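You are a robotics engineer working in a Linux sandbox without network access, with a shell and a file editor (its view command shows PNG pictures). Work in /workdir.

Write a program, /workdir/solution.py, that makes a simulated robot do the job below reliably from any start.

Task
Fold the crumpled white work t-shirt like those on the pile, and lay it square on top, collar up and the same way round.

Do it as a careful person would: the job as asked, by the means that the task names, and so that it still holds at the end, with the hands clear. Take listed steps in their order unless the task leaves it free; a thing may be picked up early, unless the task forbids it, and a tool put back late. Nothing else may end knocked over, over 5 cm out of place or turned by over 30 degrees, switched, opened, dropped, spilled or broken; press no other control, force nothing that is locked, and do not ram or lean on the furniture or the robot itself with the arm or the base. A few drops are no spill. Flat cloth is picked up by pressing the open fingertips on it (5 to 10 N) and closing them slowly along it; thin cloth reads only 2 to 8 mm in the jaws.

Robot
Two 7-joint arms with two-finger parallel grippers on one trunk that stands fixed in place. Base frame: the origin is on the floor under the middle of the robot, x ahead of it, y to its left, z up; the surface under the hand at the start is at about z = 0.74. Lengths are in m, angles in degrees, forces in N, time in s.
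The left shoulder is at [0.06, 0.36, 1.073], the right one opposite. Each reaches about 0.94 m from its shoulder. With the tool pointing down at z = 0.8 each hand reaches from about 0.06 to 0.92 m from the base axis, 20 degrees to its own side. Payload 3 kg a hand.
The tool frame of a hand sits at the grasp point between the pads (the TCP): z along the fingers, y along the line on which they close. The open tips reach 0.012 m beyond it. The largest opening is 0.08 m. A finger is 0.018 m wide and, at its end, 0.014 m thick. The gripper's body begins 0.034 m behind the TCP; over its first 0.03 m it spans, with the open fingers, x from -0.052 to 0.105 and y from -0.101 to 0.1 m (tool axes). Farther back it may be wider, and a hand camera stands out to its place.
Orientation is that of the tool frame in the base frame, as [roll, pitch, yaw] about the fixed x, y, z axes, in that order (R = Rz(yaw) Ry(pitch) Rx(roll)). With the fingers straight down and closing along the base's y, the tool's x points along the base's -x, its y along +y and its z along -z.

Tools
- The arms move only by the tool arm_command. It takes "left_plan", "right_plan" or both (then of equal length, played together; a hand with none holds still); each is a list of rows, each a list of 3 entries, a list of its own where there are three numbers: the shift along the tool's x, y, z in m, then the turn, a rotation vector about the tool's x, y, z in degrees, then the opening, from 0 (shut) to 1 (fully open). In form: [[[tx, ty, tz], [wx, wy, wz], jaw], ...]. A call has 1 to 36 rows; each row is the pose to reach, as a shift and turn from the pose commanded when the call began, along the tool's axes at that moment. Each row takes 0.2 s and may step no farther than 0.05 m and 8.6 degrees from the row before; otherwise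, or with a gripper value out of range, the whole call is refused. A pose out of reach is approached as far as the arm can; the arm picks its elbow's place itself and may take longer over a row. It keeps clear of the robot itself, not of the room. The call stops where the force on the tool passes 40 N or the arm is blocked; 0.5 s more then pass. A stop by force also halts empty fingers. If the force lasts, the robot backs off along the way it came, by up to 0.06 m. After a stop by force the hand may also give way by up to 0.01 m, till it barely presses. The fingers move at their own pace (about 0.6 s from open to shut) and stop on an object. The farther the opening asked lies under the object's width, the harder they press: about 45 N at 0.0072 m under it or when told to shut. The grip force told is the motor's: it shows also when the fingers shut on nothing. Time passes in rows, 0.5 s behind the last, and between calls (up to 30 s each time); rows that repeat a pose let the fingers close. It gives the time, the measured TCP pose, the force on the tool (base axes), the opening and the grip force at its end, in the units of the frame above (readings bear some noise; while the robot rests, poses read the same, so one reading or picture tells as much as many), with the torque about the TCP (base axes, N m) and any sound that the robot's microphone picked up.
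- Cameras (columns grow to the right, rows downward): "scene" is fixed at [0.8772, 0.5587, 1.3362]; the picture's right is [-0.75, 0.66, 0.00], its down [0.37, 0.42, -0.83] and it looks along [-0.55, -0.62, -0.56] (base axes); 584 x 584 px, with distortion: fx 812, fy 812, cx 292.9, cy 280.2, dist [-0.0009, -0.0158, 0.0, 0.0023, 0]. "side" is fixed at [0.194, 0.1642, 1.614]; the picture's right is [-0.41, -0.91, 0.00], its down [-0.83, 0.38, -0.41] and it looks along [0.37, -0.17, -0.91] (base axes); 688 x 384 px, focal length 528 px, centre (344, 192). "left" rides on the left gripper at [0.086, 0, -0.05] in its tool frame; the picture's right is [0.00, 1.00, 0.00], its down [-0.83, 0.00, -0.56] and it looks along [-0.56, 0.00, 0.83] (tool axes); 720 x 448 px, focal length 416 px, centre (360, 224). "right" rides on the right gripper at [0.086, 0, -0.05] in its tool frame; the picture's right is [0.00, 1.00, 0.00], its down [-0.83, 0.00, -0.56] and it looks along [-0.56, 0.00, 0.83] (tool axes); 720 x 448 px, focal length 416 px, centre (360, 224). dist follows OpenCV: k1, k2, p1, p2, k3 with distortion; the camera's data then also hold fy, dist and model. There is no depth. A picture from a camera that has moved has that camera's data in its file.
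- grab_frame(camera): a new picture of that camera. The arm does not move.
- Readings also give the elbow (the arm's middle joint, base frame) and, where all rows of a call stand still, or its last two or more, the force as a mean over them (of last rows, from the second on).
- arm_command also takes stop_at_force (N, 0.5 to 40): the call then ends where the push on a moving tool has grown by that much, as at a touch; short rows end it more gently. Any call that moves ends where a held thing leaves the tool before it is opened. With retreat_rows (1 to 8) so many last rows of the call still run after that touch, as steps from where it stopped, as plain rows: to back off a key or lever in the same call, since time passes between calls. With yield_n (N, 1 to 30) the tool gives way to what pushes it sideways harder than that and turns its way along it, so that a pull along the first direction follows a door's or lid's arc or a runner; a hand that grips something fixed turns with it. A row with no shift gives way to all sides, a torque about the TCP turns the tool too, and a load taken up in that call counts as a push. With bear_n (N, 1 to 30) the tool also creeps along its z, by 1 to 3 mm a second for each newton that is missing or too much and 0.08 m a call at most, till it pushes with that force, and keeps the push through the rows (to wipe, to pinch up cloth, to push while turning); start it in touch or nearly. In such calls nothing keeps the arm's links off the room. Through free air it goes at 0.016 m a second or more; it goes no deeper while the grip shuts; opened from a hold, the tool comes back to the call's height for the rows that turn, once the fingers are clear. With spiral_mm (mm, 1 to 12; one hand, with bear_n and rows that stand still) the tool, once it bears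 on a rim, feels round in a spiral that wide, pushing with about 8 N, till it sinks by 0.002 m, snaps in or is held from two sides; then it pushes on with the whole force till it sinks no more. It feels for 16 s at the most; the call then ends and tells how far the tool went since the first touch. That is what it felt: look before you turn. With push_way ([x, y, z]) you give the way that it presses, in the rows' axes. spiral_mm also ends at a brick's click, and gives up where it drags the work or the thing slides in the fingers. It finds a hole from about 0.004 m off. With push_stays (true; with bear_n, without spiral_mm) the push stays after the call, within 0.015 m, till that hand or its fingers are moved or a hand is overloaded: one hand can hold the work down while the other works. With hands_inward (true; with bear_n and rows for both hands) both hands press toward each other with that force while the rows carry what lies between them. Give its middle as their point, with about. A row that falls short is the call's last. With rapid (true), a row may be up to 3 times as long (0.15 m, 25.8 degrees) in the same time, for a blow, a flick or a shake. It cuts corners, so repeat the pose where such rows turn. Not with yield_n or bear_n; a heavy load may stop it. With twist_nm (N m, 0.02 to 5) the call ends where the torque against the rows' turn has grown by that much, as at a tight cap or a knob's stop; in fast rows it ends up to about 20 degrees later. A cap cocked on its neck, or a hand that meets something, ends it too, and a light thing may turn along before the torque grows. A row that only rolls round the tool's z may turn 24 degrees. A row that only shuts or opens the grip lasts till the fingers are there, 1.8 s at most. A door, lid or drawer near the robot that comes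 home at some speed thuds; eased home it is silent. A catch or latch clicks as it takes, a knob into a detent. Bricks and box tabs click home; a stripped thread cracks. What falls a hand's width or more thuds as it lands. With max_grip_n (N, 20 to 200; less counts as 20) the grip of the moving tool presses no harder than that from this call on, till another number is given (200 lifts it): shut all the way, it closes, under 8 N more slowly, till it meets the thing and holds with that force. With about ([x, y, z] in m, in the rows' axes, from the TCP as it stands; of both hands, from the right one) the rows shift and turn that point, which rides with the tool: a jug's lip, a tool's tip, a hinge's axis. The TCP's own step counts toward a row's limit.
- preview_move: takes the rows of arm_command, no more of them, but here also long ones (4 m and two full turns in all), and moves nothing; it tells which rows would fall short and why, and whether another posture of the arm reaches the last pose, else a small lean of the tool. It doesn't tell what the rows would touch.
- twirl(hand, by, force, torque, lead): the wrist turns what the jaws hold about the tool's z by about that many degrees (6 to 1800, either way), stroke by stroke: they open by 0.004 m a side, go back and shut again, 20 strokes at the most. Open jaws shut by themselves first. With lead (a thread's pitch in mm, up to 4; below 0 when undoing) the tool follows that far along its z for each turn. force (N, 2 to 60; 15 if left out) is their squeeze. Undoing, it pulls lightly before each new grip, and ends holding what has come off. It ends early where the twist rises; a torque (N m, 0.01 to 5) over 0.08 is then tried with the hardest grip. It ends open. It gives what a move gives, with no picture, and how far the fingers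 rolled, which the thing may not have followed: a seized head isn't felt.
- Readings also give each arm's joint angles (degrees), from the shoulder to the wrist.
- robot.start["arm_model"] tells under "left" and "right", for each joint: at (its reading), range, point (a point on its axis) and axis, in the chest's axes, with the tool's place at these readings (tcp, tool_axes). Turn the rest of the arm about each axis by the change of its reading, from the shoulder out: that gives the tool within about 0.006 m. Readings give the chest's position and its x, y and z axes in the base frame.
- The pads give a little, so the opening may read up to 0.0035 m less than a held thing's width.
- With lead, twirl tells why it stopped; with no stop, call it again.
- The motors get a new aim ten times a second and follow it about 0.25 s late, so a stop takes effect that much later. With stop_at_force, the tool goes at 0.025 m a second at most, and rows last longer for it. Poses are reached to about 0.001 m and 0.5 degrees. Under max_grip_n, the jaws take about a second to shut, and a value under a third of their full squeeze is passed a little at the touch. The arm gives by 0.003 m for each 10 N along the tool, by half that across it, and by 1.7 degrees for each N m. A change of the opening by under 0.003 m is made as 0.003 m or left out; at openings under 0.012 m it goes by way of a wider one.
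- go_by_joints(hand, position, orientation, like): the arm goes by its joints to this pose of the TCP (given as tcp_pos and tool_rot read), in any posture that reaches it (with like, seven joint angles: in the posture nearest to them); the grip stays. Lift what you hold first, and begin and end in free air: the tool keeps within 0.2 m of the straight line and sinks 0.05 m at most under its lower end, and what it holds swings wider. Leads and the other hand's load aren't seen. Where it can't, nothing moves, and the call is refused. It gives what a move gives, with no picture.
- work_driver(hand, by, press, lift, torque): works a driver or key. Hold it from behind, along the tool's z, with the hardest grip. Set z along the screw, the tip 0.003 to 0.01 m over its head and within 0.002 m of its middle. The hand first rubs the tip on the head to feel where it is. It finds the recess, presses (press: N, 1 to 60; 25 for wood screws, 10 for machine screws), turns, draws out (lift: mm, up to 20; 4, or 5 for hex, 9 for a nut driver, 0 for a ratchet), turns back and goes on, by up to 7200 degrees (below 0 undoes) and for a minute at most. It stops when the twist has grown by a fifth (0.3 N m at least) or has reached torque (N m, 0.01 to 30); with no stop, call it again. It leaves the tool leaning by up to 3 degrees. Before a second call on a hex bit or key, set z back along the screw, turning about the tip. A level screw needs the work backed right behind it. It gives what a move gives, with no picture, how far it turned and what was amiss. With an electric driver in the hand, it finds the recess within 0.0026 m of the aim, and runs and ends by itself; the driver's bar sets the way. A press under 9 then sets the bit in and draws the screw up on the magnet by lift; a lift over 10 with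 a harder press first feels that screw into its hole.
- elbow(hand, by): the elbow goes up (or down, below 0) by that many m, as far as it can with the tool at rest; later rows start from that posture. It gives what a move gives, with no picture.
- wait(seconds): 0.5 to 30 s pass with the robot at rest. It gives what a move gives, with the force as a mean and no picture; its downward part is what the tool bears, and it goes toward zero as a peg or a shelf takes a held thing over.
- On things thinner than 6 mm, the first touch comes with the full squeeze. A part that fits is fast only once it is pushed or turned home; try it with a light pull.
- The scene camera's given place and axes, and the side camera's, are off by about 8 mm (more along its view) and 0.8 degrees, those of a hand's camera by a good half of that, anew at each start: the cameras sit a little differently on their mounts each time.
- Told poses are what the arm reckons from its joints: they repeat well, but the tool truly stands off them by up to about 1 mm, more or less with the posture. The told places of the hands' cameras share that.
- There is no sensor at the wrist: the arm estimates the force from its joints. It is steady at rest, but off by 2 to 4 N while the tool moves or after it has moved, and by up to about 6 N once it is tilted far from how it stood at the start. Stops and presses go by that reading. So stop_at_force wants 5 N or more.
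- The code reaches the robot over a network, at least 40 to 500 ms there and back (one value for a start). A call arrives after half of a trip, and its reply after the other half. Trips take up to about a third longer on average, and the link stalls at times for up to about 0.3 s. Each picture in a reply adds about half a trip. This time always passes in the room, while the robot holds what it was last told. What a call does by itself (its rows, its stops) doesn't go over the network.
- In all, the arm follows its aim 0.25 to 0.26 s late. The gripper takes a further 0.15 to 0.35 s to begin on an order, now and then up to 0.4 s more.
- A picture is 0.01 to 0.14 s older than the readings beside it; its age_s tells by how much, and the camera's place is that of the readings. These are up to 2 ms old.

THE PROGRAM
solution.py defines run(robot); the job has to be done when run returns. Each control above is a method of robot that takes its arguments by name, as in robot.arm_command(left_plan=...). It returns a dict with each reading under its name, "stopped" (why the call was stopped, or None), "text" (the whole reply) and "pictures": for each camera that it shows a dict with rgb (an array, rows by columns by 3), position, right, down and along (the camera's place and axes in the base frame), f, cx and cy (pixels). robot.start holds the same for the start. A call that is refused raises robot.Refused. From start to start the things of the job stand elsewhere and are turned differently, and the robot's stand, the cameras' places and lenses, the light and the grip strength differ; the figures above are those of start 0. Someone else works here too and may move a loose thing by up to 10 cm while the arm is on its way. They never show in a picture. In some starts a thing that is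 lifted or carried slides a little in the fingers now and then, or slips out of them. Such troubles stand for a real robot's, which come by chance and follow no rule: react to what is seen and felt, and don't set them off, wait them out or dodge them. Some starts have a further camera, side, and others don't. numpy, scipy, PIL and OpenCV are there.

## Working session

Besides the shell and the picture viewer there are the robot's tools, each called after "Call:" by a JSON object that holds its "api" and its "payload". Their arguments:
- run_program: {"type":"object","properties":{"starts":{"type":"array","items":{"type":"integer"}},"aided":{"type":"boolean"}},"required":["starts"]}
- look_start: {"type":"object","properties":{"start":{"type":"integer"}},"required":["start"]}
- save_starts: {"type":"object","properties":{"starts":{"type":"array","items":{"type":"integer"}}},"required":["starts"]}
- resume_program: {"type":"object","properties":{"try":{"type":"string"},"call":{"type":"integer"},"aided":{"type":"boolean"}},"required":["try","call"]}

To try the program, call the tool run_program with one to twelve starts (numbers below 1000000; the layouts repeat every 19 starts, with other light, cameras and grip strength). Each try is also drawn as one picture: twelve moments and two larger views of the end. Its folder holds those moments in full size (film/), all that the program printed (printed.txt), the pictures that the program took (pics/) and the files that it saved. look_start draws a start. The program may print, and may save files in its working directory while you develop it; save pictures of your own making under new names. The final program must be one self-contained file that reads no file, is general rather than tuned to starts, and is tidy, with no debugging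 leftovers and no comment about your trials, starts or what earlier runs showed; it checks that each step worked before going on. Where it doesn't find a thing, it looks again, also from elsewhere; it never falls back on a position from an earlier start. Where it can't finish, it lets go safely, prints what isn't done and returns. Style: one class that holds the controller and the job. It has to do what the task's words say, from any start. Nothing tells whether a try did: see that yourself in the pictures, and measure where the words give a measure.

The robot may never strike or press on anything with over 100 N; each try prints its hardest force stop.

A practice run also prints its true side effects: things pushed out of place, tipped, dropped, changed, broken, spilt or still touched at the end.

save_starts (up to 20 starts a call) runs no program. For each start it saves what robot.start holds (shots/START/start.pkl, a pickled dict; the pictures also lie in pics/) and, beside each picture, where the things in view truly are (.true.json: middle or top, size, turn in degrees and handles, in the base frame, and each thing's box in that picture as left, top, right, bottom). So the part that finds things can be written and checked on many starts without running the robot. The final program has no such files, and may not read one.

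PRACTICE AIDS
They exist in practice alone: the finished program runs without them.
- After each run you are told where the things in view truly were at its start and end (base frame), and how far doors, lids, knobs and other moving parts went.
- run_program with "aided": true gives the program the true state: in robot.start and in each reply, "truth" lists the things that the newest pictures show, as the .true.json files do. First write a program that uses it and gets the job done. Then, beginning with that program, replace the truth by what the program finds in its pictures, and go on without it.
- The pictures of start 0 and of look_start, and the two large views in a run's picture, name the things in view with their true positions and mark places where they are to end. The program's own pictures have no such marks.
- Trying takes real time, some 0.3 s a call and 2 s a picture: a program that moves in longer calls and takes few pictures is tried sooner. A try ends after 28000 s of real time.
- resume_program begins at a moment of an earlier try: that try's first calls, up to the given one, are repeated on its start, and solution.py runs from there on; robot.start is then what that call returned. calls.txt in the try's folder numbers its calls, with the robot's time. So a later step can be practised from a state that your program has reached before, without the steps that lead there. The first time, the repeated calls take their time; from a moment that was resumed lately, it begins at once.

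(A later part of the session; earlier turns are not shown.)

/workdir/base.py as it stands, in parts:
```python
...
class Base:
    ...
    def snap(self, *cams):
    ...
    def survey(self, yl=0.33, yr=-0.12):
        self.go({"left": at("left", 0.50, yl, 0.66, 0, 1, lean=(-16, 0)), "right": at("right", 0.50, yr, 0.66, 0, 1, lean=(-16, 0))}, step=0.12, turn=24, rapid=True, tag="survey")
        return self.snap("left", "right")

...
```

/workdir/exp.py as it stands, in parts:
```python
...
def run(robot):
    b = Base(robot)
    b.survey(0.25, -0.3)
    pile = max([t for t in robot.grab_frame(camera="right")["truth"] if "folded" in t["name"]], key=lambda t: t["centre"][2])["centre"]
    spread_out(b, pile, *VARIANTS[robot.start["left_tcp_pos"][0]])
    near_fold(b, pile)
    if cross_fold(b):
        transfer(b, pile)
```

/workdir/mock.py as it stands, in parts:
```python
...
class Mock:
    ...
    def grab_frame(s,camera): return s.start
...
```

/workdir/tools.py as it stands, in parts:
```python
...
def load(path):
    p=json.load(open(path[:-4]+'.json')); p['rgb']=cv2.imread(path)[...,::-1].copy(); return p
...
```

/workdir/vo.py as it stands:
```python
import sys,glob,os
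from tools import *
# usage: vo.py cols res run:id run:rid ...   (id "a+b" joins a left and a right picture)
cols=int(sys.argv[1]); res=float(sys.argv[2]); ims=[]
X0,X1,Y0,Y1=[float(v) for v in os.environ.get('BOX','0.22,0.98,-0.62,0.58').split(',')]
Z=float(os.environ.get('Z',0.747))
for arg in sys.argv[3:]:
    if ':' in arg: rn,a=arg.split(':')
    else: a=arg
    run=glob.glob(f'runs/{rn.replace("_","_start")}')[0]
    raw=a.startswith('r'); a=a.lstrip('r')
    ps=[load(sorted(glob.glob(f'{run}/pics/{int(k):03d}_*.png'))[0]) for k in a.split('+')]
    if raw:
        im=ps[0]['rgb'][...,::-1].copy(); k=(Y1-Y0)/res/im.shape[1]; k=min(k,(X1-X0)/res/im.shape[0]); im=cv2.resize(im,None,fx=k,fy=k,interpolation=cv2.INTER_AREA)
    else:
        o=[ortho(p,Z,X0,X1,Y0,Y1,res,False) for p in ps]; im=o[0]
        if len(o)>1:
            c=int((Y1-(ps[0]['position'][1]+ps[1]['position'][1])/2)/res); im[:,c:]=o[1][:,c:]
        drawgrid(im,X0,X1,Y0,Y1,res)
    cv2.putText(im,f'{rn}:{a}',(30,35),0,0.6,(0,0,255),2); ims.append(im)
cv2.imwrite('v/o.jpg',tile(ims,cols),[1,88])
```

```bash
cd /workdir; python3 - <<'E'
s=open('exp.py').read()
s=s.replace('robot.grab_frame(camera="right")["truth"] if "folded"','robot.start["truth"] if "folded"')
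s=s.replace('    b.survey(0.25, -0.3)\n','    b.survey(0.25, -0.3); b.snap("scene")\n')
open('exp.py','w').write(s)
E
cat base.py vis.py exp.py > solution.py; python3 -m py_compile solution.py; for n in 0 1 2 3 4 5 6 9; do python3 - <<E
import json,glob
print($n,[ (f.split('/')[-1],[t['name'][:8] for t in json.load(open(f))['things']]) for f in sorted(glob.glob('shots/$n/pics/*.true.json'))])
E
done; ls runs/004_start0 runs/004_start0/pics
```

```text
0 [('000_left.true.json', ['white wo', 'folded w', 'folded w']), ('000_right.true.json', ['white wo', 'folded w', 'folded w']), ('000_scene.true.json', ['white wo', 'folded w', 'folded w']), ('000_side.true.json', ['white wo', 'folded w', 'folded w'])]
1 [('000_left.true.json', ['white wo', 'folded w', 'folded w']), ('000_right.true.json', ['white wo', 'folded w', 'folded w']), ('000_scene.true.json', ['white wo', 'folded w', 'folded w']), ('000_side.true.json', ['white wo', 'folded w', 'folded w'])]
2 [('000_left.true.json', ['white wo', 'folded w', 'folded w']), ('000_right.true.json', ['white wo', 'folded w', 'folded w']), ('000_scene.true.json', ['white wo', 'folded w', 'folded w']), ('000_side.true.json', ['white wo', 'folded w', 'folded w'])]
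3 [('000_left.true.json', ['white wo', 'folded w', 'folded w']), ('000_right.true.json', ['white wo', 'folded w', 'folded w']), ('000_scene.true.json', ['white wo', 'folded w', 'folded w']), ('000_side.true.json', ['white wo', 'folded w', 'folded w'])]
4 [('000_left.true.json', ['white wo', 'folded w', 'folded w']), ('000_right.true.json', ['white wo', 'folded w', 'folded w']), ('000_scene.true.json', ['white wo', 'folded w', 'folded w']), ('000_side.true.json', ['white wo', 'folded w', 'folded w'])]
5 [('000_left.true.json', ['white wo', 'folded w', 'folded w']), ('000_right.true.json', ['white wo', 'folded w', 'folded w']), ('000_scene.true.json', ['white wo', 'folded w', 'folded w']), ('000_side.true.json', ['white wo', 'folded w', 'folded w'])]
6 [('000_left.true.json', ['white wo', 'folded w', 'folded w']), ('000_right.true.json', ['white wo', 'folded w', 'folded w']), ('000_scene.true.json', ['white wo', 'folded w', 'folded w']), ('000_side.true.json', ['white wo', 'folded w', 'folded w'])]
9 [('000_left.true.json', ['white wo', 'folded w', 'folded w']), ('000_right.true.json', ['white wo', 'folded w', 'folded w']), ('000_scene.true.json', ['white wo', 'folded w', 'folded w']), ('000_side.true.json', ['white wo', 'folded w', 'folded w'])]
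runs/004_start0:
calls.txt
film
film.png
pics
printed.txt
solution.py

runs/004_start0/pics:
000_left.json
000_left.png
000_right.json
000_right.png
000_scene.json
000_scene.png
000_side.json
000_side.png
002_left.json
002_left.png
003_right.json
003_right.png
004_right.json
004_right.png
```

Call:
{"api": "run_program", "payload": {"starts": [0,1,2,3,4,5,6,9], "aided": true}}

```text
start 0: the program ran to its end; ended at 143 s after 56 calls; force stops 0; side effects: none; picture: runs/005_start0/film.png
truly, at the start (base frame, m): white work t-shirt middle [0.578, 0.126, 0.752], its own corners (two of the hem, then the upper outer ends) [[0.347, 0.364, 0.742], [0.322, -0.059, 0.742], [0.681, -0.191, 0.757], [0.73, 0.374, 0.741]], the middle of its top edge [0.73, 0.104, 0.745], 55% lying open; folded white t-shirt middle [0.469, -0.394, 0.769], turned -89.0 degrees; folded white t-shirt middle [0.486, -0.389, 0.749], turned -91.0 degrees
truly, at the end (base frame, m): white work t-shirt middle [0.469, -0.384, 0.806], its own corners (two of the hem, then the upper outer ends) [[0.665, -0.293, 0.769], [0.608, -0.435, 0.786], [0.435, -0.431, 0.824], [0.572, -0.321, 0.78]], the middle of its top edge [0.592, -0.401, 0.839], 20% lying open
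742], [0.572, 0.092, 0.762], [0.8, 0.132, 0.743], [0.776, 0.455, 0.75]], 'top_z': 0.799, 'own_corners': [[0.644, 0.416, 0.752], [0.692, 0.438, 0.752], [0.694, 0.232, 0.755], [0.58, 0.207, 0.772]], 'lies_open': 0.25, 'neck': [0.669, 0.381, 0.763]}
[121.2 real 1226] lift  | l [0.5005, 0.3294, 1.4001] F=[-0.1, -0.6, 2.1] w=0.08 g=0.1 | r [0.6733, 0.3056, 1.1938] F=[-0.4, -0.8, -3.2] w=0.0068 g=31.0
   truth {'centre': [0.689, 0.32, 1.024], 'corners': [[0.603, 0.245, 0.887], [0.752, 0.233, 1.17], [0.789, 0.357, 0.973], [0.601, 0.385, 0.884]], 'top_z': 1.216, 'own_corners': [[0.674, 0.355, 0.791], [0.714, 0.321, 0.867], [0.725, 0.341, 1.1], [0.581, 0.299, 0.831]], 'lies_open': 0.09, 'neck': [0.75, 0.385, 0.93]}
[127.8 real 1289] carry  | l [0.5005, 0.3295, 1.4001] F=[-0.3, -1.0, 1.7] w=0.08 g=0.0 | r [0.7157, -0.3934, 1.2036] F=[-1.7, -0.7, -2.1] w=0.006 g=28.1
   truth {'centre': [0.71, -0.393, 1.019], 'corners': [[0.607, -0.347, 0.922], [0.679, -0.499, 1.145], [0.779, -0.462, 0.951], [0.737, -0.296, 0.898]], 'top_z': 1.222, 'own_corners': [[0.739, -0.334, 0.799], [0.671, -0.42, 0.843], [0.748, -0.424, 1.067], [0.645, -0.315, 0.859]], 'lies_open': 0.09, 'neck': [0.795, -0.391, 0.912]}
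   SHORT right [ 0.298 -0.394  0.806] [  0.303  -0.396   0.812 -90.      0.      0.      0.   ]
[135.5 real 1380] lay  | l [0.5001, 0.3298, 1.4002] F=[-0.6, 0.4, 1.4] w=0.08 g=0.0 | r [0.3034, -0.3956, 0.8118] F=[2.2, 0.5, 0.8] w=0.006 g=27.9
   SHORT right [ 0.303 -0.396  0.892] [  0.305  -0.396   0.814 -90.      0.      0.      0.6  ]
[137.2 real 1400] release  | l [0.5002, 0.3298, 1.4001] F=[-0.4, -0.9, 1.0] w=0.08 g=0.0 | r [0.3047, -0.3963, 0.8141] F=[-0.5, 1.0, -1.1] w=0.0477 g=0.0
[141.9 real 1419] survey  | l [0.501, 0.1391, 1.4004] F=[1.0, -0.2, 1.1] w=0.08 g=0.0 | r [0.5015, -0.3913, 1.3995] F=[0.1, -0.3, -1.6] w=0.0797 g=0.1
   truth {'centre': [0.469, -0.384, 0.806], 'corners': [[0.294, -0.429, 0.799], [0.619, -0.457, 0.793], [0.665, -0.293, 0.769], [0.331, -0.32, 0.8]], 'top_z': 0.862, 'own_corners': [[0.665, -0.293, 0.769], [0.608, -0.435, 0.786], [0.435, -0.431, 0.824], [0.572, -0.321, 0.78]], 'lies_open': 0.2, 'neck': [0.592, -0.401, 0.839]}
   truth {'centre': [0.469, -0.384, 0.806], 'corners': [[0.294, -0.429, 0.799], [0.619, -0.457, 0.793], [0.665, -0.293, 0.769], [0.331, -0.32, 0.8]], 'top_z': 0.862, 'own_corners': [[0.665, -0.293, 0.769], [0.608, -0.435, 0.786], [0.435, -0.431, 0.824], [0.572, -0.321, 0.78]], 'lies_open': 0.2, 'neck': [0.592, -0.401, 0.839]}

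start 1: the program ran to its end; ended at 65 s after 27 calls; force stops 0; side effects: none; picture: runs/005_start1/film.png
truly, at the start (base frame, m): white work t-shirt middle [0.666, 0.024, 0.752], its own corners (two of the hem, then the upper outer ends) [[0.43, 0.258, 0.742], [0.412, -0.166, 0.742], [0.774, -0.291, 0.757], [0.813, 0.274, 0.741]], the middle of its top edge [0.819, 0.005, 0.745], 55% lying open; folded white t-shirt middle [0.569, -0.494, 0.769], turned -89.0 degrees; folded white t-shirt middle [0.586, -0.489, 0.749], turned -91.0 degrees
truly, at the end (base frame, m): white work t-shirt middle [0.677, 0.183, 0.748], its own corners (two of the hem, then the upper outer ends) [[0.62, 0.53, 0.75], [0.71, 0.537, 0.748], [0.671, 0.037, 0.746], [0.652, 0.019, 0.75]], the middle of its top edge [0.68, -0.103, 0.742], 52% lying open; folded white t-shirt middle [0.586, -0.489, 0.749], turned -91.0 degrees; folded white t-shirt middle [0.569, -0.494, 0.769], turned -89.0 degrees
 [0.677, 0.036, 0.749], [0.351, 0.006, 0.719]], 'lies_open': 0.75, 'neck': [0.688, -0.098, 0.742]}
   y -0.048 [0.434 0.83 ]
   y 0.052 [0.36  0.818]
   y 0.152 [0.42  0.818]
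   y 0.252 [0.41  0.814]
   y 0.352 [0.41 0.81]
   y 0.452 [0.414 0.804]
fold 0.5300000000000007 0.5260000000000006 0.42400000000000027 0.374 0.007000000000000874
[43.2 real 572] over  | l [0.4239, 0.5081, 0.8404] F=[0.0, 1.3, 2.7] w=0.044 g=0.1 | r [0.3725, 0.0067, 0.8409] F=[1.8, 0.8, -0.7] w=0.044 g=0.0
[44.3 real 578] down  | l [0.4244, 0.5084, 0.7578] F=[-0.9, -0.3, 2.6] w=0.044 g=0.0 | r [0.3748, 0.0074, 0.7584] F=[-0.4, 1.4, 0.0] w=0.044 g=0.1
[49.9 real 638] pinch  | l [0.4246, 0.5085, 0.7549] F=[-0.8, -0.1, 5.4] w=0.0024 g=27.2 | r [0.3752, 0.0081, 0.7552] F=[1.5, -0.4, 5.4] w=0.0032 g=27.9
[53.2 real 678] fold  | l [0.6278, 0.5078, 0.7619] F=[0.1, -0.2, 4.4] w=0.0024 g=26.8 | r [0.6852, 0.007, 0.7646] F=[0.4, 1.4, 0.7] w=0.0032 g=27.1
[55.0 real 694] release  | l [0.6277, 0.5077, 0.8409] F=[0.0, 0.3, 1.7] w=0.0324 g=0.0 | r [0.6854, 0.0065, 0.8421] F=[0.4, 1.4, -1.1] w=0.0324 g=0.1
[58.1 real 699] survey  | l [0.5, 0.3296, 1.3996] F=[1.3, -1.0, 0.0] w=0.0797 g=0.1 | r [0.5005, -0.1208, 1.4006] F=[-0.4, 0.4, -1.0] w=0.0799 g=0.0
   truth {'centre': [0.677, 0.183, 0.748], 'corners': [[0.533, 0.535, 0.743], [0.564, -0.094, 0.751], [0.826, -0.072, 0.761], [0.799, 0.542, 0.744]], 'top_z': 0.786, 'own_corners': [[0.62, 0.53, 0.75], [0.71, 0.537, 0.748], [0.671, 0.037, 0.746], [0.652, 0.019, 0.75]], 'lies_open': 0.52, 'neck': [0.68, -0.103, 0.742]}
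   y -0.068 [0.554 0.824]
   y 0.032 [0.54  0.816]
   y 0.132 [0.532 0.816]
   y 0.232 [0.532 0.812]
   y 0.332 [0.53  0.806]
   y 0.432 [0.526 0.798]
   y 0.532 [0.526 0.792]
cross -0.11799999999999922 0.5520000000000014 0.5780000000000004 0.7960000000000006 -0.0939999999999992 -0.06399999999999917
   SHORT left [ 0.796 -0.064  0.84 ] [ 7.77000e-01 -3.90000e-02  8.76000e-01 -1.68274e+02  1.50650e+01
 -9.12400e+00  5.50000e-01]
[64.1 real 708] over  | l [0.7771, -0.0386, 0.8759] F=[-1.6, -0.6, 2.9] w=0.0437 g=0.1 | r [0.5771, -0.0934, 0.8408] F=[1.1, 0.5, -0.3] w=0.044 g=0.1
   SHORT left [ 0.796 -0.064  0.762] [ 7.84000e-01 -4.90000e-02  8.29000e-01 -1.73201e+02  1.82040e+01
 -1.04490e+01  5.50000e-01]
   SHORT right [ 0.578 -0.094  0.762] [ 0.578 -0.094  0.801  0.     0.     0.     0.55 ]
[65.3 real 712] down  | l [0.7844, -0.0486, 0.8288] F=[0.3, -0.3, 1.8] w=0.0437 g=0.0 | r [0.5777, -0.0938, 0.8008] F=[0.6, 0.8, -0.4] w=0.044 g=0.2

start 2: the program ran to its end; ended at 74 s after 29 calls; force stops 0; side effects: none; picture: runs/005_start2/film.png
truly, at the start (base frame, m): white work t-shirt middle [0.604, 0.107, 0.752], its own corners (two of the hem, then the upper outer ends) [[0.34, 0.309, 0.742], [0.377, -0.114, 0.742], [0.75, -0.192, 0.757], [0.718, 0.373, 0.741]], the middle of its top edge [0.758, 0.107, 0.745], 55% lying open; folded white t-shirt middle [0.519, -0.444, 0.769], turned -89.0 degrees; folded white t-shirt middle [0.536, -0.439, 0.749], turned -91.0 degrees
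truly, at the end (base frame, m): white work t-shirt middle [0.683, 0.212, 0.748], its own corners (two of the hem, then the upper outer ends) [[0.624, 0.565, 0.763], [0.708, 0.558, 0.754], [0.684, 0.041, 0.746], [0.725, 0.08, 0.759]], the middle of its top edge [0.655, -0.079, 0.742], 51% lying open; folded white t-shirt middle [0.536, -0.439, 0.749], turned -91.0 degrees; folded white t-shirt middle [0.519, -0.444, 0.769], turned -89.0 degrees
.4173, 0.5479, 0.8397] F=[0.3, 1.0, 0.3] w=0.0445 g=0.0 | r [0.3599, 0.0584, 0.8394] F=[-1.9, -2.2, 0.9] w=0.044 g=0.1
[47.8 real 587] down  | l [0.4153, 0.5474, 0.7584] F=[-0.3, -0.5, -0.1] w=0.0445 g=0.3 | r [0.3595, 0.0558, 0.7585] F=[-0.2, -3.3, -0.2] w=0.044 g=0.0
[55.5 real 662] pinch  | l [0.4168, 0.5482, 0.7538] F=[0.8, -0.5, 7.3] w=0.0025 g=25.0 | r [0.3592, 0.0572, 0.7546] F=[1.2, -0.7, 7.4] w=0.007 g=3.4
[56.5 real 672] shut  | l [0.4168, 0.5482, 0.7538] F=[0.8, -0.6, 7.3] w=0.0025 g=25.4 | r [0.3592, 0.0572, 0.7546] F=[1.2, -0.7, 7.3] w=0.007 g=3.3
[60.8 real 717] fold  | l [0.631, 0.5479, 0.76] F=[-2.6, 0.8, 1.1] w=0.0025 g=24.7 | r [0.7166, 0.0559, 0.7632] F=[0.1, -3.3, 2.0] w=0.0045 g=28.9
[62.9 real 736] release  | l [0.63, 0.5474, 0.8404] F=[-0.7, -1.0, -0.4] w=0.0325 g=0.0 | r [0.7166, 0.0555, 0.8436] F=[-1.2, -0.6, 1.8] w=0.0315 g=0.0
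[65.6 real 743] survey  | l [0.5011, 0.3309, 1.3987] F=[-1.4, 0.4, -2.8] w=0.08 g=0.0 | r [0.5003, -0.1204, 1.3994] F=[-0.3, -3.1, 1.2] w=0.0798 g=0.0
   truth {'centre': [0.683, 0.212, 0.748], 'corners': [[0.533, 0.568, 0.742], [0.579, -0.095, 0.742], [0.831, -0.05, 0.749], [0.793, 0.565, 0.744]], 'top_z': 0.794, 'own_corners': [[0.624, 0.565, 0.763], [0.708, 0.558, 0.754], [0.684, 0.041, 0.746], [0.725, 0.08, 0.759]], 'lies_open': 0.51, 'neck': [0.655, -0.079, 0.742]}
   y -0.038 [0.562 0.836]
   y 0.062 [0.55  0.824]
   y 0.162 [0.544 0.82 ]
   y 0.262 [0.54  0.814]
   y 0.362 [0.54  0.804]
   y 0.462 [0.534 0.798]
   y 0.562 [0.526 0.792]
cross -0.08799999999999919 0.5680000000000014 0.5880000000000004 0.7960000000000006 -0.07999999999999918 -0.03799999999999915
   SHORT left [ 0.796 -0.038  0.84 ] [ 7.74000e-01 -6.00000e-03  8.86000e-01 -1.64783e+02  1.15130e+01
 -6.72900e+00  5.50000e-01]
   SHORT right [ 0.588 -0.08   0.84 ] [ 0.584 -0.087  0.886 -0.199 -1.6   -0.094  0.55 ]
[72.5 real 751] over stopped in row 9 (left hand): the arm was blocked (arm near the other arm); the commanded pose is now the measured one | l [0.7743, -0.0061, 0.8861] F=[2.0, 1.5, -5.2] w=0.044 g=0.1 | r [0.584, -0.0866, 0.8863] F=[1.9, -3.9, -0.6] w=0.0437 g=0.0
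   SHORT left [ 0.796 -0.038  0.762] [ 7.85000e-01 -2.10000e-02  8.29000e-01 -1.72438e+02  1.50680e+01
 -8.08900e+00  5.50000e-01]
   SHORT right [ 0.588 -0.08   0.762] [ 0.584 -0.078  0.816  0.     0.     0.     0.55 ]
[74.0 real 753] down  | l [0.7849, -0.0206, 0.8294] F=[-0.5, 2.5, -1.8] w=0.044 g=0.0 | r [0.5841, -0.0777, 0.8157] F=[0.6, -2.0, 1.6] w=0.0437 g=0.0

start 3: the program ran to its end; ended at 66 s after 28 calls; force stops 0; side effects: none; picture: runs/005_start3/film.png
truly, at the start (base frame, m): white work t-shirt middle [0.567, -0.074, 0.752], its own corners (two of the hem, then the upper outer ends) [[0.334, 0.163, 0.742], [0.31, -0.261, 0.742], [0.669, -0.391, 0.757], [0.717, 0.173, 0.741]], the middle of its top edge [0.719, -0.096, 0.745], 55% lying open; folded white t-shirt middle [0.469, -0.594, 0.769], turned -89.0 degrees; folded white t-shirt middle [0.486, -0.589, 0.749], turned -91.0 degrees
truly, at the end (base frame, m): white work t-shirt middle [0.666, 0.171, 0.747], its own corners (two of the hem, then the upper outer ends) [[0.649, 0.538, 0.751], [0.702, 0.516, 0.747], [0.617, -0.027, 0.746], [0.71, 0.023, 0.762]], the middle of its top edge [0.639, -0.127, 0.742], 51% lying open
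, 0.006, 0.747]], 'lies_open': 0.77, 'neck': [0.645, -0.129, 0.742]}
   y -0.079 [0.432 0.808]
   y 0.021 [0.31  0.804]
   y 0.121 [0.336 0.808]
   y 0.221 [0.41 0.81]
   y 0.321 [0.418 0.814]
   y 0.421 [0.426 0.816]
   y 0.521 [0.438 0.82 ]
fold 0.5140000000000007 0.5440000000000006 0.4460000000000003 0.309 0.02500000000000089
[42.7 real 550] over  | l [0.4461, 0.5189, 0.8403] F=[0.1, -0.4, -0.3] w=0.0439 g=0.0 | r [0.3083, 0.0246, 0.8394] F=[-1.0, -0.2, 0.9] w=0.0437 g=0.1
[43.9 real 555] down  | l [0.4453, 0.5184, 0.7574] F=[-0.3, -0.2, 1.0] w=0.0439 g=0.0 | r [0.3094, 0.0256, 0.759] F=[-1.0, 0.4, 0.8] w=0.0437 g=0.1
[48.9 real 604] pinch  | l [0.4461, 0.5189, 0.7548] F=[0.8, -0.9, 6.1] w=0.0031 g=28.9 | r [0.3102, 0.0261, 0.7545] F=[-0.9, 0.4, 6.7] w=0.0036 g=29.4
[53.2 real 652] fold  | l [0.6412, 0.5191, 0.7595] F=[-1.1, -0.5, 1.4] w=0.0031 g=29.4 | r [0.7179, 0.0246, 0.7637] F=[-1.0, 1.0, 1.0] w=0.0036 g=29.1
[55.1 real 671] release  | l [0.6409, 0.5197, 0.8393] F=[-0.4, 0.3, -0.3] w=0.0322 g=0.0 | r [0.7184, 0.0246, 0.8433] F=[-0.7, 0.5, 0.7] w=0.0314 g=0.0
[57.8 real 676] survey  | l [0.5006, 0.3294, 1.4002] F=[0.2, -0.1, 0.4] w=0.0799 g=0.0 | r [0.4999, -0.1204, 1.4005] F=[-0.7, 0.8, 0.5] w=0.0797 g=0.1
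   truth {'centre': [0.666, 0.171, 0.747], 'corners': [[0.541, 0.528, 0.742], [0.521, -0.117, 0.75], [0.793, -0.106, 0.747], [0.798, 0.522, 0.751]], 'top_z': 0.771, 'own_corners': [[0.649, 0.538, 0.751], [0.702, 0.516, 0.747], [0.617, -0.027, 0.746], [0.71, 0.023, 0.762]], 'lies_open': 0.51, 'neck': [0.639, -0.127, 0.742]}
   y -0.090 [0.524 0.804]
   y 0.010 [0.53 0.8 ]
   y 0.110 [0.532 0.804]
   y 0.210 [0.534 0.804]
   y 0.310 [0.538 0.804]
   y 0.410 [0.552 0.804]
   y 0.510 [0.544 0.804]
cross -0.13999999999999924 0.5440000000000014 0.5540000000000004 0.7720000000000006 -0.12199999999999922 -0.1019999999999992
   SHORT left [ 0.772 -0.102  0.84 ] [ 7.62000e-01 -8.60000e-02  8.60000e-01 -1.73736e+02  1.56240e+01
 -1.03010e+01  5.50000e-01]
[64.6 real 685] over  | l [0.7625, -0.0863, 0.8599] F=[0.1, 1.2, -1.2] w=0.0439 g=0.1 | r [0.554, -0.1216, 0.8391] F=[-0.2, 1.2, 0.5] w=0.0437 g=0.0
   SHORT left [ 0.772 -0.102  0.762] [ 7.6700e-01 -9.3000e-02  8.1700e-01 -1.7616e+02  1.8386e+01 -1.1778e+01
  5.5000e-01]
   SHORT right [ 0.554 -0.122  0.762] [ 0.554 -0.122  0.801  0.     0.     0.     0.55 ]
[65.7 real 687] down  | l [0.7667, -0.0933, 0.8167] F=[0.6, 1.4, -0.7] w=0.0439 g=0.1 | r [0.554, -0.1221, 0.8007] F=[-1.4, 0.6, 1.1] w=0.0437 g=0.0

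start 4: the program ran to its end; ended at 110 s after 55 calls; force stops 0; side effects: none; picture: runs/005_start4/film.png
truly, at the start (base frame, m): white work t-shirt middle [0.546, -0.019, 0.752], its own corners (two of the hem, then the upper outer ends) [[0.286, 0.188, 0.742], [0.315, -0.236, 0.742], [0.687, -0.32, 0.757], [0.664, 0.246, 0.741]], the middle of its top edge [0.699, -0.022, 0.745], 55% lying open; folded white t-shirt middle [0.469, -0.544, 0.769], turned -89.0 degrees; folded white t-shirt middle [0.486, -0.539, 0.749], turned -91.0 degrees
truly, at the end (base frame, m): white work t-shirt middle [0.531, -0.511, 0.787], its own corners (two of the hem, then the upper outer ends) [[0.631, -0.337, 0.753], [0.723, -0.384, 0.752], [0.722, -0.478, 0.772], [0.455, -0.479, 0.826]], the middle of its top edge [0.432, -0.603, 0.781], 30% lying open
0.5, 0.3291, 1.4002] F=[-0.8, 0.1, -0.9] w=0.0801 g=0.1 | r [0.7021, 0.0979, 0.77] F=[0.3, -0.4, 6.8] w=0.0048 g=19.9
   truth {'centre': [0.709, 0.242, 0.753], 'corners': [[0.517, 0.479, 0.75], [0.617, 0.069, 0.76], [0.82, 0.103, 0.744], [0.817, 0.495, 0.747]], 'top_z': 0.804, 'own_corners': [[0.59, 0.498, 0.759], [0.723, 0.473, 0.747], [0.671, 0.262, 0.752], [0.662, 0.157, 0.755]], 'lies_open': 0.33, 'neck': [0.802, 0.21, 0.772]}
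[93.4 real 940] lift  | l [0.5, 0.3291, 1.4001] F=[-0.8, 0.3, -0.6] w=0.0801 g=0.0 | r [0.7011, 0.2674, 1.1983] F=[-2.6, 1.7, 1.5] w=0.0045 g=19.7
   truth {'centre': [0.712, 0.306, 0.942], 'corners': [[0.527, 0.401, 0.752], [0.812, 0.216, 0.868], [0.809, 0.417, 0.745], [0.586, 0.453, 0.755]], 'top_z': 1.217, 'own_corners': [[0.586, 0.453, 0.755], [0.714, 0.428, 0.75], [0.711, 0.383, 0.806], [0.708, 0.329, 1.05]], 'lies_open': 0.15, 'neck': [0.765, 0.257, 1.074]}
[99.7 real 1019] carry  | l [0.5, 0.3292, 1.4001] F=[-1.0, 0.1, -1.1] w=0.0801 g=0.0 | r [0.7154, -0.5442, 1.1996] F=[-0.9, 0.8, 1.8] w=0.0045 g=19.9
   truth {'centre': [0.706, -0.51, 0.941], 'corners': [[0.562, -0.377, 0.747], [0.689, -0.641, 1.133], [0.769, -0.605, 0.907], [0.714, -0.351, 0.75]], 'top_z': 1.214, 'own_corners': [[0.632, -0.344, 0.749], [0.725, -0.383, 0.753], [0.752, -0.476, 0.758], [0.76, -0.47, 1.039]], 'lies_open': 0.12, 'neck': [0.7, -0.596, 1.047]}
[104.8 real 1086] lay  | l [0.4999, 0.329, 1.4003] F=[-0.7, -0.6, -0.8] w=0.0801 g=0.0 | r [0.2979, -0.5434, 0.806] F=[0.9, -0.6, 4.0] w=0.0045 g=20.3
[106.9 real 1107] release  | l [0.5003, 0.3289, 1.4001] F=[0.1, -1.6, -0.7] w=0.0801 g=0.1 | r [0.2977, -0.544, 0.8862] F=[0.3, -0.7, 1.8] w=0.0482 g=0.1
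[109.2 real 1111] survey  | l [0.4992, 0.14, 1.3993] F=[-2.1, -1.1, -1.9] w=0.0801 g=0.1 | r [0.5, -0.4991, 1.3999] F=[0.2, -0.3, 2.4] w=0.0801 g=0.2
   truth {'centre': [0.531, -0.511, 0.787], 'corners': [[0.278, -0.522, 0.802], [0.328, -0.651, 0.785], [0.802, -0.434, 0.742], [0.714, -0.352, 0.751]], 'top_z': 0.837, 'own_corners': [[0.631, -0.337, 0.753], [0.723, -0.384, 0.752], [0.722, -0.478, 0.772], [0.455, -0.479, 0.826]], 'lies_open': 0.3, 'neck': [0.432, -0.603, 0.781]}
   truth {'centre': [0.531, -0.511, 0.787], 'corners': [[0.278, -0.522, 0.802], [0.328, -0.651, 0.785], [0.802, -0.434, 0.742], [0.714, -0.352, 0.751]], 'top_z': 0.837, 'own_corners': [[0.631, -0.337, 0.753], [0.723, -0.384, 0.752], [0.722, -0.478, 0.772], [0.455, -0.479, 0.826]], 'lies_open': 0.3, 'neck': [0.432, -0.603, 0.781]}

start 5: the program ran to its end; ended at 75 s after 27 calls; force stops 0; side effects: none; picture: runs/005_start5/film.png
truly, at the start (base frame, m): white work t-shirt middle [0.554, 0.088, 0.752], its own corners (two of the hem, then the upper outer ends) [[0.28, 0.275, 0.742], [0.34, -0.145, 0.742], [0.718, -0.202, 0.757], [0.653, 0.361, 0.741]], the middle of its top edge [0.707, 0.097, 0.745], 55% lying open; folded white t-shirt middle [0.469, -0.444, 0.769], turned -89.0 degrees; folded white t-shirt middle [0.486, -0.439, 0.749], turned -91.0 degrees
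truly, at the end (base frame, m): white work t-shirt middle [0.656, 0.188, 0.748], its own corners (two of the hem, then the upper outer ends) [[0.596, 0.539, 0.756], [0.67, 0.539, 0.746], [0.641, 0.04, 0.748], [0.684, 0.032, 0.773]], the middle of its top edge [0.658, -0.102, 0.742], 51% lying open; folded white t-shirt middle [0.486, -0.439, 0.749], turned -91.0 degrees; folded white t-shirt middle [0.469, -0.444, 0.769], turned -89.0 degrees
0.746]], 'lies_open': 0.75, 'neck': [0.663, -0.1, 0.742]}
   y -0.050 [0.416 0.812]
   y 0.050 [0.308 0.79 ]
   y 0.150 [0.352 0.79 ]
   y 0.250 [0.406 0.788]
   y 0.350 [0.408 0.78 ]
   y 0.450 [0.412 0.784]
   y 0.550 [0.412 0.428]
fold 0.5060000000000007 0.5100000000000006 0.41800000000000026 0.315 0.0350000000000009
[42.3 real 537] over  | l [0.4182, 0.5247, 0.8399] F=[0.7, -1.3, -0.3] w=0.0438 g=0.1 | r [0.3145, 0.0343, 0.8404] F=[-0.2, -0.4, -1.3] w=0.044 g=0.1
[44.3 real 550] down  | l [0.4181, 0.5248, 0.7577] F=[0.5, -0.6, -1.7] w=0.0438 g=0.2 | r [0.3161, 0.0355, 0.7588] F=[0.5, -0.7, 1.0] w=0.044 g=0.0
[52.6 real 637] pinch  | l [0.4191, 0.5254, 0.7551] F=[0.4, -1.2, 8.7] w=0.0025 g=42.3 | r [0.3155, 0.0371, 0.7546] F=[0.5, -1.0, 6.6] w=0.003 g=42.1
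[56.8 real 688] fold  | l [0.6008, 0.5246, 0.7599] F=[-0.6, -0.4, 1.4] w=0.0024 g=41.8 | r [0.6968, 0.0338, 0.7641] F=[-1.4, -1.9, 3.5] w=0.0029 g=41.6
[63.8 real 753] release  | l [0.6007, 0.5243, 0.8393] F=[0.8, -0.2, 1.1] w=0.0324 g=0.1 | r [0.6969, 0.0341, 0.8416] F=[1.4, -0.7, -1.1] w=0.0319 g=0.0
[66.8 real 756] survey  | l [0.5003, 0.3306, 1.4004] F=[-0.5, -0.4, -0.7] w=0.08 g=0.1 | r [0.5001, -0.1198, 1.4004] F=[-0.8, -1.2, -0.1] w=0.0798 g=0.1
   truth {'centre': [0.656, 0.188, 0.748], 'corners': [[0.499, 0.54, 0.742], [0.524, -0.1, 0.746], [0.806, -0.069, 0.75], [0.761, 0.545, 0.756]], 'top_z': 0.776, 'own_corners': [[0.596, 0.539, 0.756], [0.67, 0.539, 0.746], [0.641, 0.04, 0.748], [0.684, 0.032, 0.773]], 'lies_open': 0.51, 'neck': [0.658, -0.102, 0.742]}
   y -0.064 [0.526 0.808]
   y 0.036 [0.522 0.79 ]
   y 0.136 [0.524 0.79 ]
   y 0.236 [0.522 0.786]
   y 0.336 [0.52  0.776]
   y 0.436 [0.51 0.77]
   y 0.536 [0.496 0.764]
cross -0.11399999999999921 0.5500000000000014 0.5520000000000004 0.7760000000000006 -0.0919999999999992 -0.07199999999999918
   SHORT left [ 0.776 -0.072  0.84 ] [ 7.67000e-01 -6.00000e-02  8.58000e-01 -1.74037e+02  1.19630e+01
 -7.28800e+00  5.50000e-01]
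[73.9 real 763] over  | l [0.7671, -0.0596, 0.8578] F=[0.3, -1.1, -0.3] w=0.0442 g=0.0 | r [0.5513, -0.092, 0.8394] F=[0.6, -1.3, -0.1] w=0.0436 g=0.1
   SHORT left [ 0.776 -0.072  0.762] [ 7.70000e-01 -6.40000e-02  8.19000e-01 -1.76847e+02  1.41600e+01
 -8.65300e+00  5.50000e-01]
   SHORT right [ 0.552 -0.092  0.762] [ 0.552 -0.092  0.801  0.     0.     0.     0.55 ]
[74.9 real 765] down  | l [0.7703, -0.0642, 0.8189] F=[1.4, -0.2, -0.1] w=0.0442 g=0.0 | r [0.5523, -0.0925, 0.8011] F=[-0.1, -0.3, 0.6] w=0.0436 g=0.1

start 6: the program crashed; ended at 41 s after 18 calls; force stops 0; side effects: none; picture: runs/005_start6/film.png
truly, at the start (base frame, m): white work t-shirt middle [0.545, 0.146, 0.752], its own corners (two of the hem, then the upper outer ends) [[0.339, 0.406, 0.742], [0.271, -0.013, 0.742], [0.615, -0.18, 0.757], [0.721, 0.377, 0.741]], the middle of its top edge [0.694, 0.109, 0.745], 55% lying open; folded white t-shirt middle [0.419, -0.394, 0.769], turned -89.0 degrees; folded white t-shirt middle [0.436, -0.389, 0.749], turned -91.0 degrees
truly, at the end (base frame, m): white work t-shirt middle [0.561, 0.187, 0.746], its own corners (two of the hem, then the upper outer ends) [[0.367, 0.546, 0.742], [0.636, 0.544, 0.745], [0.575, 0.044, 0.747], [0.269, 0.013, 0.744]], the middle of its top edge [0.61, -0.104, 0.742], 74% lying open
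4994, 0.5444, 1.3838] F=[-0.4, -4.1, 0.1] w=0.0027 g=29.7 | r [0.5004, -0.0854, 1.2898] F=[1.0, 5.5, 0.1] w=0.0041 g=30.3
span 0.6178
[28.2 real 413] shake  | l [0.4491, 0.5461, 1.3849] F=[-1.3, -2.4, -1.4] w=0.0027 g=30.2 | r [0.4491, -0.0728, 1.2914] F=[1.8, 2.1, 1.5] w=0.0041 g=29.7
   truth {'centre': [0.419, 0.2, 1.121], 'corners': [[0.347, 0.554, 0.933], [0.439, -0.11, 1.071], [0.468, -0.098, 1.224], [0.449, 0.574, 1.372]], 'top_z': 1.386, 'own_corners': [[0.357, 0.557, 0.926], [0.448, 0.565, 1.373], [0.422, 0.062, 1.133], [0.374, 0.04, 0.808]], 'lies_open': 0.2, 'neck': [0.435, -0.096, 1.146]}
[30.2 real 443] back  | l [0.191, 0.5451, 1.3841] F=[0.4, -2.1, -1.0] w=0.0027 g=29.5 | r [0.1905, -0.0726, 1.2881] F=[1.4, 0.7, 0.1] w=0.0041 g=29.6
[36.1 real 530] lay  | l [0.6438, 0.5442, 0.7642] F=[0.4, -1.8, 1.1] w=0.0027 g=29.9 | r [0.7331, -0.0728, 0.7644] F=[-0.3, 0.6, 3.1] w=0.0041 g=30.0
[37.9 real 552] release  | l [0.6432, 0.5444, 0.8428] F=[0.0, -0.3, -1.6] w=0.0316 g=0.2 | r [0.7334, -0.0733, 0.8425] F=[2.4, 2.3, -0.1] w=0.0323 g=0.0
[41.1 real 556] survey  | l [0.5001, 0.3311, 1.4006] F=[-0.1, -0.3, -0.5] w=0.0799 g=0.1 | r [0.4998, -0.1195, 1.4007] F=[2.8, 0.8, -0.9] w=0.0799 g=0.0
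   truth {'centre': [0.561, 0.187, 0.746], 'corners': [[0.367, 0.546, 0.742], [0.269, 0.013, 0.744], [0.736, -0.09, 0.759], [0.734, 0.543, 0.749]], 'top_z': 0.769, 'own_corners': [[0.367, 0.546, 0.742], [0.636, 0.544, 0.745], [0.575, 0.044, 0.747], [0.269, 0.013, 0.744]], 'lies_open': 0.74, 'neck': [0.61, -0.104, 0.742]}
   y -0.054 [0.374 0.752]
   y 0.046 [0.308 0.744]
   y 0.146 [0.318 0.74 ]
   y 0.246 [0.352 0.742]
   y 0.346 [0.352 0.738]
   y 0.446 [0.354 0.736]
   y 0.546 [0.362 0.724]
Traceback (most recent call last):
  File "solution.py", line 293, in run
    near_fold(b, pile)
    ~~~~~~~~~^^^^^^^^^
  File "solution.py", line 240, in near_fold
    sy = P[np.abs(P[:, 0] - sx) < 0.004, 1].min() + 0.025
         ~~~~~~~~~~~~~~~~~~~~~~~~~~~~~~~~~~~~~~^^
ValueError: zero-size array to reduction operation minimum which has no identity

start 9: the program ran to its end; ended at 69 s after 27 calls; force stops 1, the hardest at 55 N; side effects: none; picture: runs/005_start9/film.png
truly, at the start (base frame, m): white work t-shirt middle [0.695, 0.155, 0.752], its own corners (two of the hem, then the upper outer ends) [[0.432, 0.358, 0.742], [0.467, -0.065, 0.742], [0.841, -0.145, 0.757], [0.81, 0.421, 0.741]], the middle of its top edge [0.849, 0.154, 0.745], 55% lying open; folded white t-shirt middle [0.569, -0.394, 0.769], turned -89.0 degrees; folded white t-shirt middle [0.586, -0.389, 0.749], turned -91.0 degrees
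truly, at the end (base frame, m): white work t-shirt middle [0.694, 0.155, 0.751], its own corners (two of the hem, then the upper outer ends) [[0.426, 0.351, 0.75], [0.467, -0.066, 0.742], [0.841, -0.147, 0.754], [0.81, 0.421, 0.741]], the middle of its top edge [0.849, 0.154, 0.746], 56% lying open; folded white t-shirt middle [0.569, -0.394, 0.769], turned -89.0 degrees; folded white t-shirt middle [0.586, -0.389, 0.749], turned -91.0 degrees

[54.1 real 343] shut  | l [0.4402, 0.3329, 0.7563] F=[0.5, -0.4, 7.0] w=0.0077 g=5.1 | r [0.8241, -0.1264, 0.756] F=[1.1, -0.9, 7.1] w=0.0042 g=30.2
   SHORT left [0.716 0.333 0.762] [  0.444   0.333   0.771 -90.      0.      0.      0.   ]
   SHORT right [ 0.338 -0.125  0.766] [  0.823  -0.126   0.757 111.754   6.129   1.367   0.   ]
[55.3 real 369] fold stopped in row 3 (right hand): the force on the tool passed its limit at 55 N (the readings are from after the stop); the commanded pose is now the measured one | l [0.4445, 0.3332, 0.7712] F=[0.0, -2.4, 1.8] w=0.0035 g=29.5 | r [0.823, -0.1265, 0.7572] F=[2.2, 1.3, -0.9] w=0.0042 g=30.0
[59.3 real 420] release  | l [0.4457, 0.3328, 0.8493] F=[1.0, 0.5, -0.3] w=0.0317 g=0.0 | r [0.8251, -0.1267, 0.8345] F=[1.5, 0.8, 0.3] w=0.0323 g=0.1
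   SHORT left [0.5  0.33 1.4 ] [  0.507   0.327   1.4     0.    -16.      0.      1.   ]
[62.5 real 425] survey  | l [0.5075, 0.327, 1.3995] F=[-1.1, -2.1, 0.3] w=0.0797 g=0.0 | r [0.5001, -0.1193, 1.4003] F=[2.8, 0.3, -1.4] w=0.0797 g=0.0
   truth {'centre': [0.694, 0.155, 0.751], 'corners': [[0.426, 0.351, 0.75], [0.467, -0.066, 0.742], [0.834, -0.167, 0.742], [0.815, 0.427, 0.75]], 'top_z': 0.795, 'own_corners': [[0.426, 0.351, 0.75], [0.467, -0.066, 0.742], [0.841, -0.147, 0.754], [0.81, 0.421, 0.741]], 'lies_open': 0.56, 'neck': [0.849, 0.154, 0.746]}
   y -0.108 [0.732 0.85 ]
   y -0.008 [0.456 0.884]
   y 0.092 [0.44 0.87]
   y 0.192 [0.426 0.884]
   y 0.292 [0.424 0.858]
   y 0.392 [0.694 0.836]
cross -0.15799999999999925 0.42400000000000126 0.7420000000000005 0.8320000000000006 -0.1059999999999992 -0.14999999999999925
   SHORT left [ 0.832 -0.15   0.84 ] [ 7.48000e-01 -2.00000e-03  9.86000e-01 -1.32938e+02  1.07240e+01
 -1.41410e+01  5.50000e-01]
   SHORT right [ 0.742 -0.106  0.84 ] [ 0.681 -0.131  0.982 -0.663 -3.98   1.843  0.55 ]
[67.4 real 434] over stopped in row 9 (left hand): the arm was blocked (hand on the other arm); the commanded pose is now the measured one | l [0.7483, -0.0021, 0.9856] F=[3.6, -1.2, -7.1] w=0.0474 g=0.1 | r [0.6811, -0.1313, 0.9816] F=[2.7, -3.9, -6.7] w=0.0474 g=0.1
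   SHORT left [ 0.832 -0.15   0.762] [ 7.91000e-01 -5.90000e-02  8.97000e-01 -1.54356e+02  1.58530e+01
 -1.62240e+01  5.50000e-01]
   SHORT right [ 0.742 -0.106  0.762] [ 0.7   -0.118  0.897  1.384 -1.141  1.673  0.55 ]
[69.2 real 438] down  | l [0.7913, -0.0591, 0.8973] F=[18.7, 7.7, 1.5] w=0.0442 g=0.1 | r [0.7001, -0.1184, 0.8973] F=[-17.0, -8.5, -4.0] w=0.0442 g=0.1
```

```bash
cd /workdir; for n in 0 1 2 3 4 5 6 9; do echo $n $(ls runs/005_start$n/pics | grep png | sed 's/.png//' | tr '\n' ' '); done; grep -h span runs/005_start*/printed.txt; cut -c1-200 runs/005_start9/printed.txt | grep -v truth | head -20
```

```text
0 000_left 000_right 000_scene 000_side 002_left 003_right 004_scene 016_side 023_left 024_right 034_left 035_right 043_side 049_left 050_right 055_right 058_side 059_scene 060_left 062_side 063_scene 064_left 069_left 070_right 071_side 073_scene
1 000_left 000_right 000_scene 000_side 002_left 003_right 004_scene 014_side 020_left 021_right 031_left 032_right
2 000_left 000_right 000_scene 000_side 002_left 003_right 004_scene 015_side 021_left 022_right 034_left 036_right
3 000_left 000_right 000_scene 000_side 002_left 003_right 004_scene 015_side 021_left 022_right 032_left 033_right
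4 000_left 000_right 000_scene 000_side 002_left 003_right 004_scene 014_side 020_left 021_right 032_left 033_right 041_side 047_left 048_right 053_right 055_side 056_scene 057_left 060_side 061_scene 062_left 067_left 068_right 069_side 070_scene
5 000_left 000_right 000_scene 000_side 002_left 003_right 004_scene 014_side 021_left 022_right 032_left 033_right
6 000_left 000_right 000_scene 000_side 002_left 003_right 004_scene 016_side 022_left 023_right
9 000_left 000_right 000_scene 000_side 002_left 003_right 004_scene 013_side 021_left 022_right 033_left 034_right
span 0.5856
span 0.5934
span 0.5821999999999999
span 0.5936
span 0.5837
span 0.5949
span 0.6178
span 0.6174999999999999
[1.8 real 2] survey  | l [0.4999, 0.2501, 1.3999] F=[0.3, -0.6, 0.0] w=0.08 g=0.0 | r [0.5004, -0.2998, 1.3996] F=[1.3, 1.4, -1.9] w=0.08 g=0.0
   SHORT left [ 0.488 -0.049  0.84 ] [ 0.489 -0.023  0.888  7.396 -1.427  0.117  0.55 ]
[6.8 real 12] over  | l [0.4892, -0.023, 0.8878] F=[1.0, 0.6, 0.0] w=0.0438 g=0.1 | r [0.8356, 0.0251, 0.841] F=[0.6, -0.8, -0.2] w=0.0442 g=0.1
   SHORT left [ 0.488 -0.049  0.758] [ 0.489 -0.03   0.854  8.078  0.     0.     0.55 ]
   SHORT right [0.836 0.025 0.758] [8.36000e-01 2.50000e-02 8.08000e-01 1.88078e+02 2.59780e+01 1.28890e+01
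 5.50000e-01]
[9.3 real 16] down  | l [0.4887, -0.0303, 0.8541] F=[0.9, 0.1, -1.0] w=0.0438 g=0.0 | r [0.8358, 0.025, 0.8076] F=[0.6, 1.0, 0.6] w=0.0442 g=0.1
   SHORT left [0.5   0.545 1.385] [  0.514   0.546   1.384 -90.      0.      0.      0.55 ]
   SHORT right [0.5   0.015 1.29 ] [5.090e-01 1.900e-02 1.296e+00 9.000e+01 0.000e+00 0.000e+00 5.500e-01]
[15.4 real 24] lift  | l [0.5143, 0.5456, 1.3842] F=[0.6, -1.2, -0.8] w=0.0438 g=0.0 | r [0.5088, 0.0194, 1.2961] F=[1.0, 1.4, -1.1] w=0.0442 g=0.0
[21.2 real 31] spread  | l [0.4997, 0.5447, 1.3853] F=[1.4, -0.5, -1.0] w=0.0438 g=0.1 | r [0.4999, -0.0848, 1.2912] F=[1.7, 2.6, -2.0] w=0.0442 g=0.1
span 0.6174999999999999
[23.6 real 35] shake  | l [0.4484, 0.5459, 1.3873] F=[0.1, -0.1, 0.7] w=0.0438 g=0.1 | r [0.4488, -0.0723, 1.2913] F=[1.3, 0.5, -1.1] w=0.0442 g=0.1
[26.5 real 40] back  | l [0.2725, 0.547, 1.3863] F=[0.2, -1.6, -2.1] w=0.0438 g=0.1 | r [0.273, -0.073, 1.292] F=[0.0, 0.2, -0.6] w=0.0442 g=0.0
   SHORT left [0.725 0.545 0.762] [  0.714   0.54    0.755 -90.      0.      0.      0.55 ]
   SHORT right [ 0.815 -0.072  0.762] [ 8.0500e-01 -7.7000e-02  7.5800e-01  9.0031e+01  6.8930e+00  2.8110e+00
  5.5000e-01]
[33.5 real 83] lay  | l [0.7138, 0.5395, 0.7552] F=[0.1, -0.3, 0.0] w=0.0438 g=0.0 | r [0.8051, -0.0767, 0.7584] F=[-1.5, -0.3, 8.0] w=0.0442 g=0.6
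[36.4 real 118] release  | l [0.7159, 0.5395, 0.8341] F=[2.5, -1.3, -0.9] w=0.0317 g=0.0 | r [0.8027, -0.077, 0.8328] F=[2.6, -0.2, -4.0] w=0.032 g=0.1
   SHORT left [0.5  0.33 1.4 ] [  0.506   0.333   1.405   0.    -16.      0.      1.   ]
```

```bash
cd /workdir; BOX=0.22,0.92,-0.25,0.65 python3 vo.py 4 0.002 005_0:23+24 005_1:20+21 005_2:21+22 005_3:21+22 005_4:20+21 005_5:21+22 005_6:22+23; cp v/o.jpg v/a.jpg;  BOX=0.42,0.92,-0.25,0.65 python3 vo.py 3 0.0016 005_0:34+35 005_1:31+32 005_2:34+36 005_3:32+33 005_4:32+33 005_5:32+33
```

```text
(no output)
```

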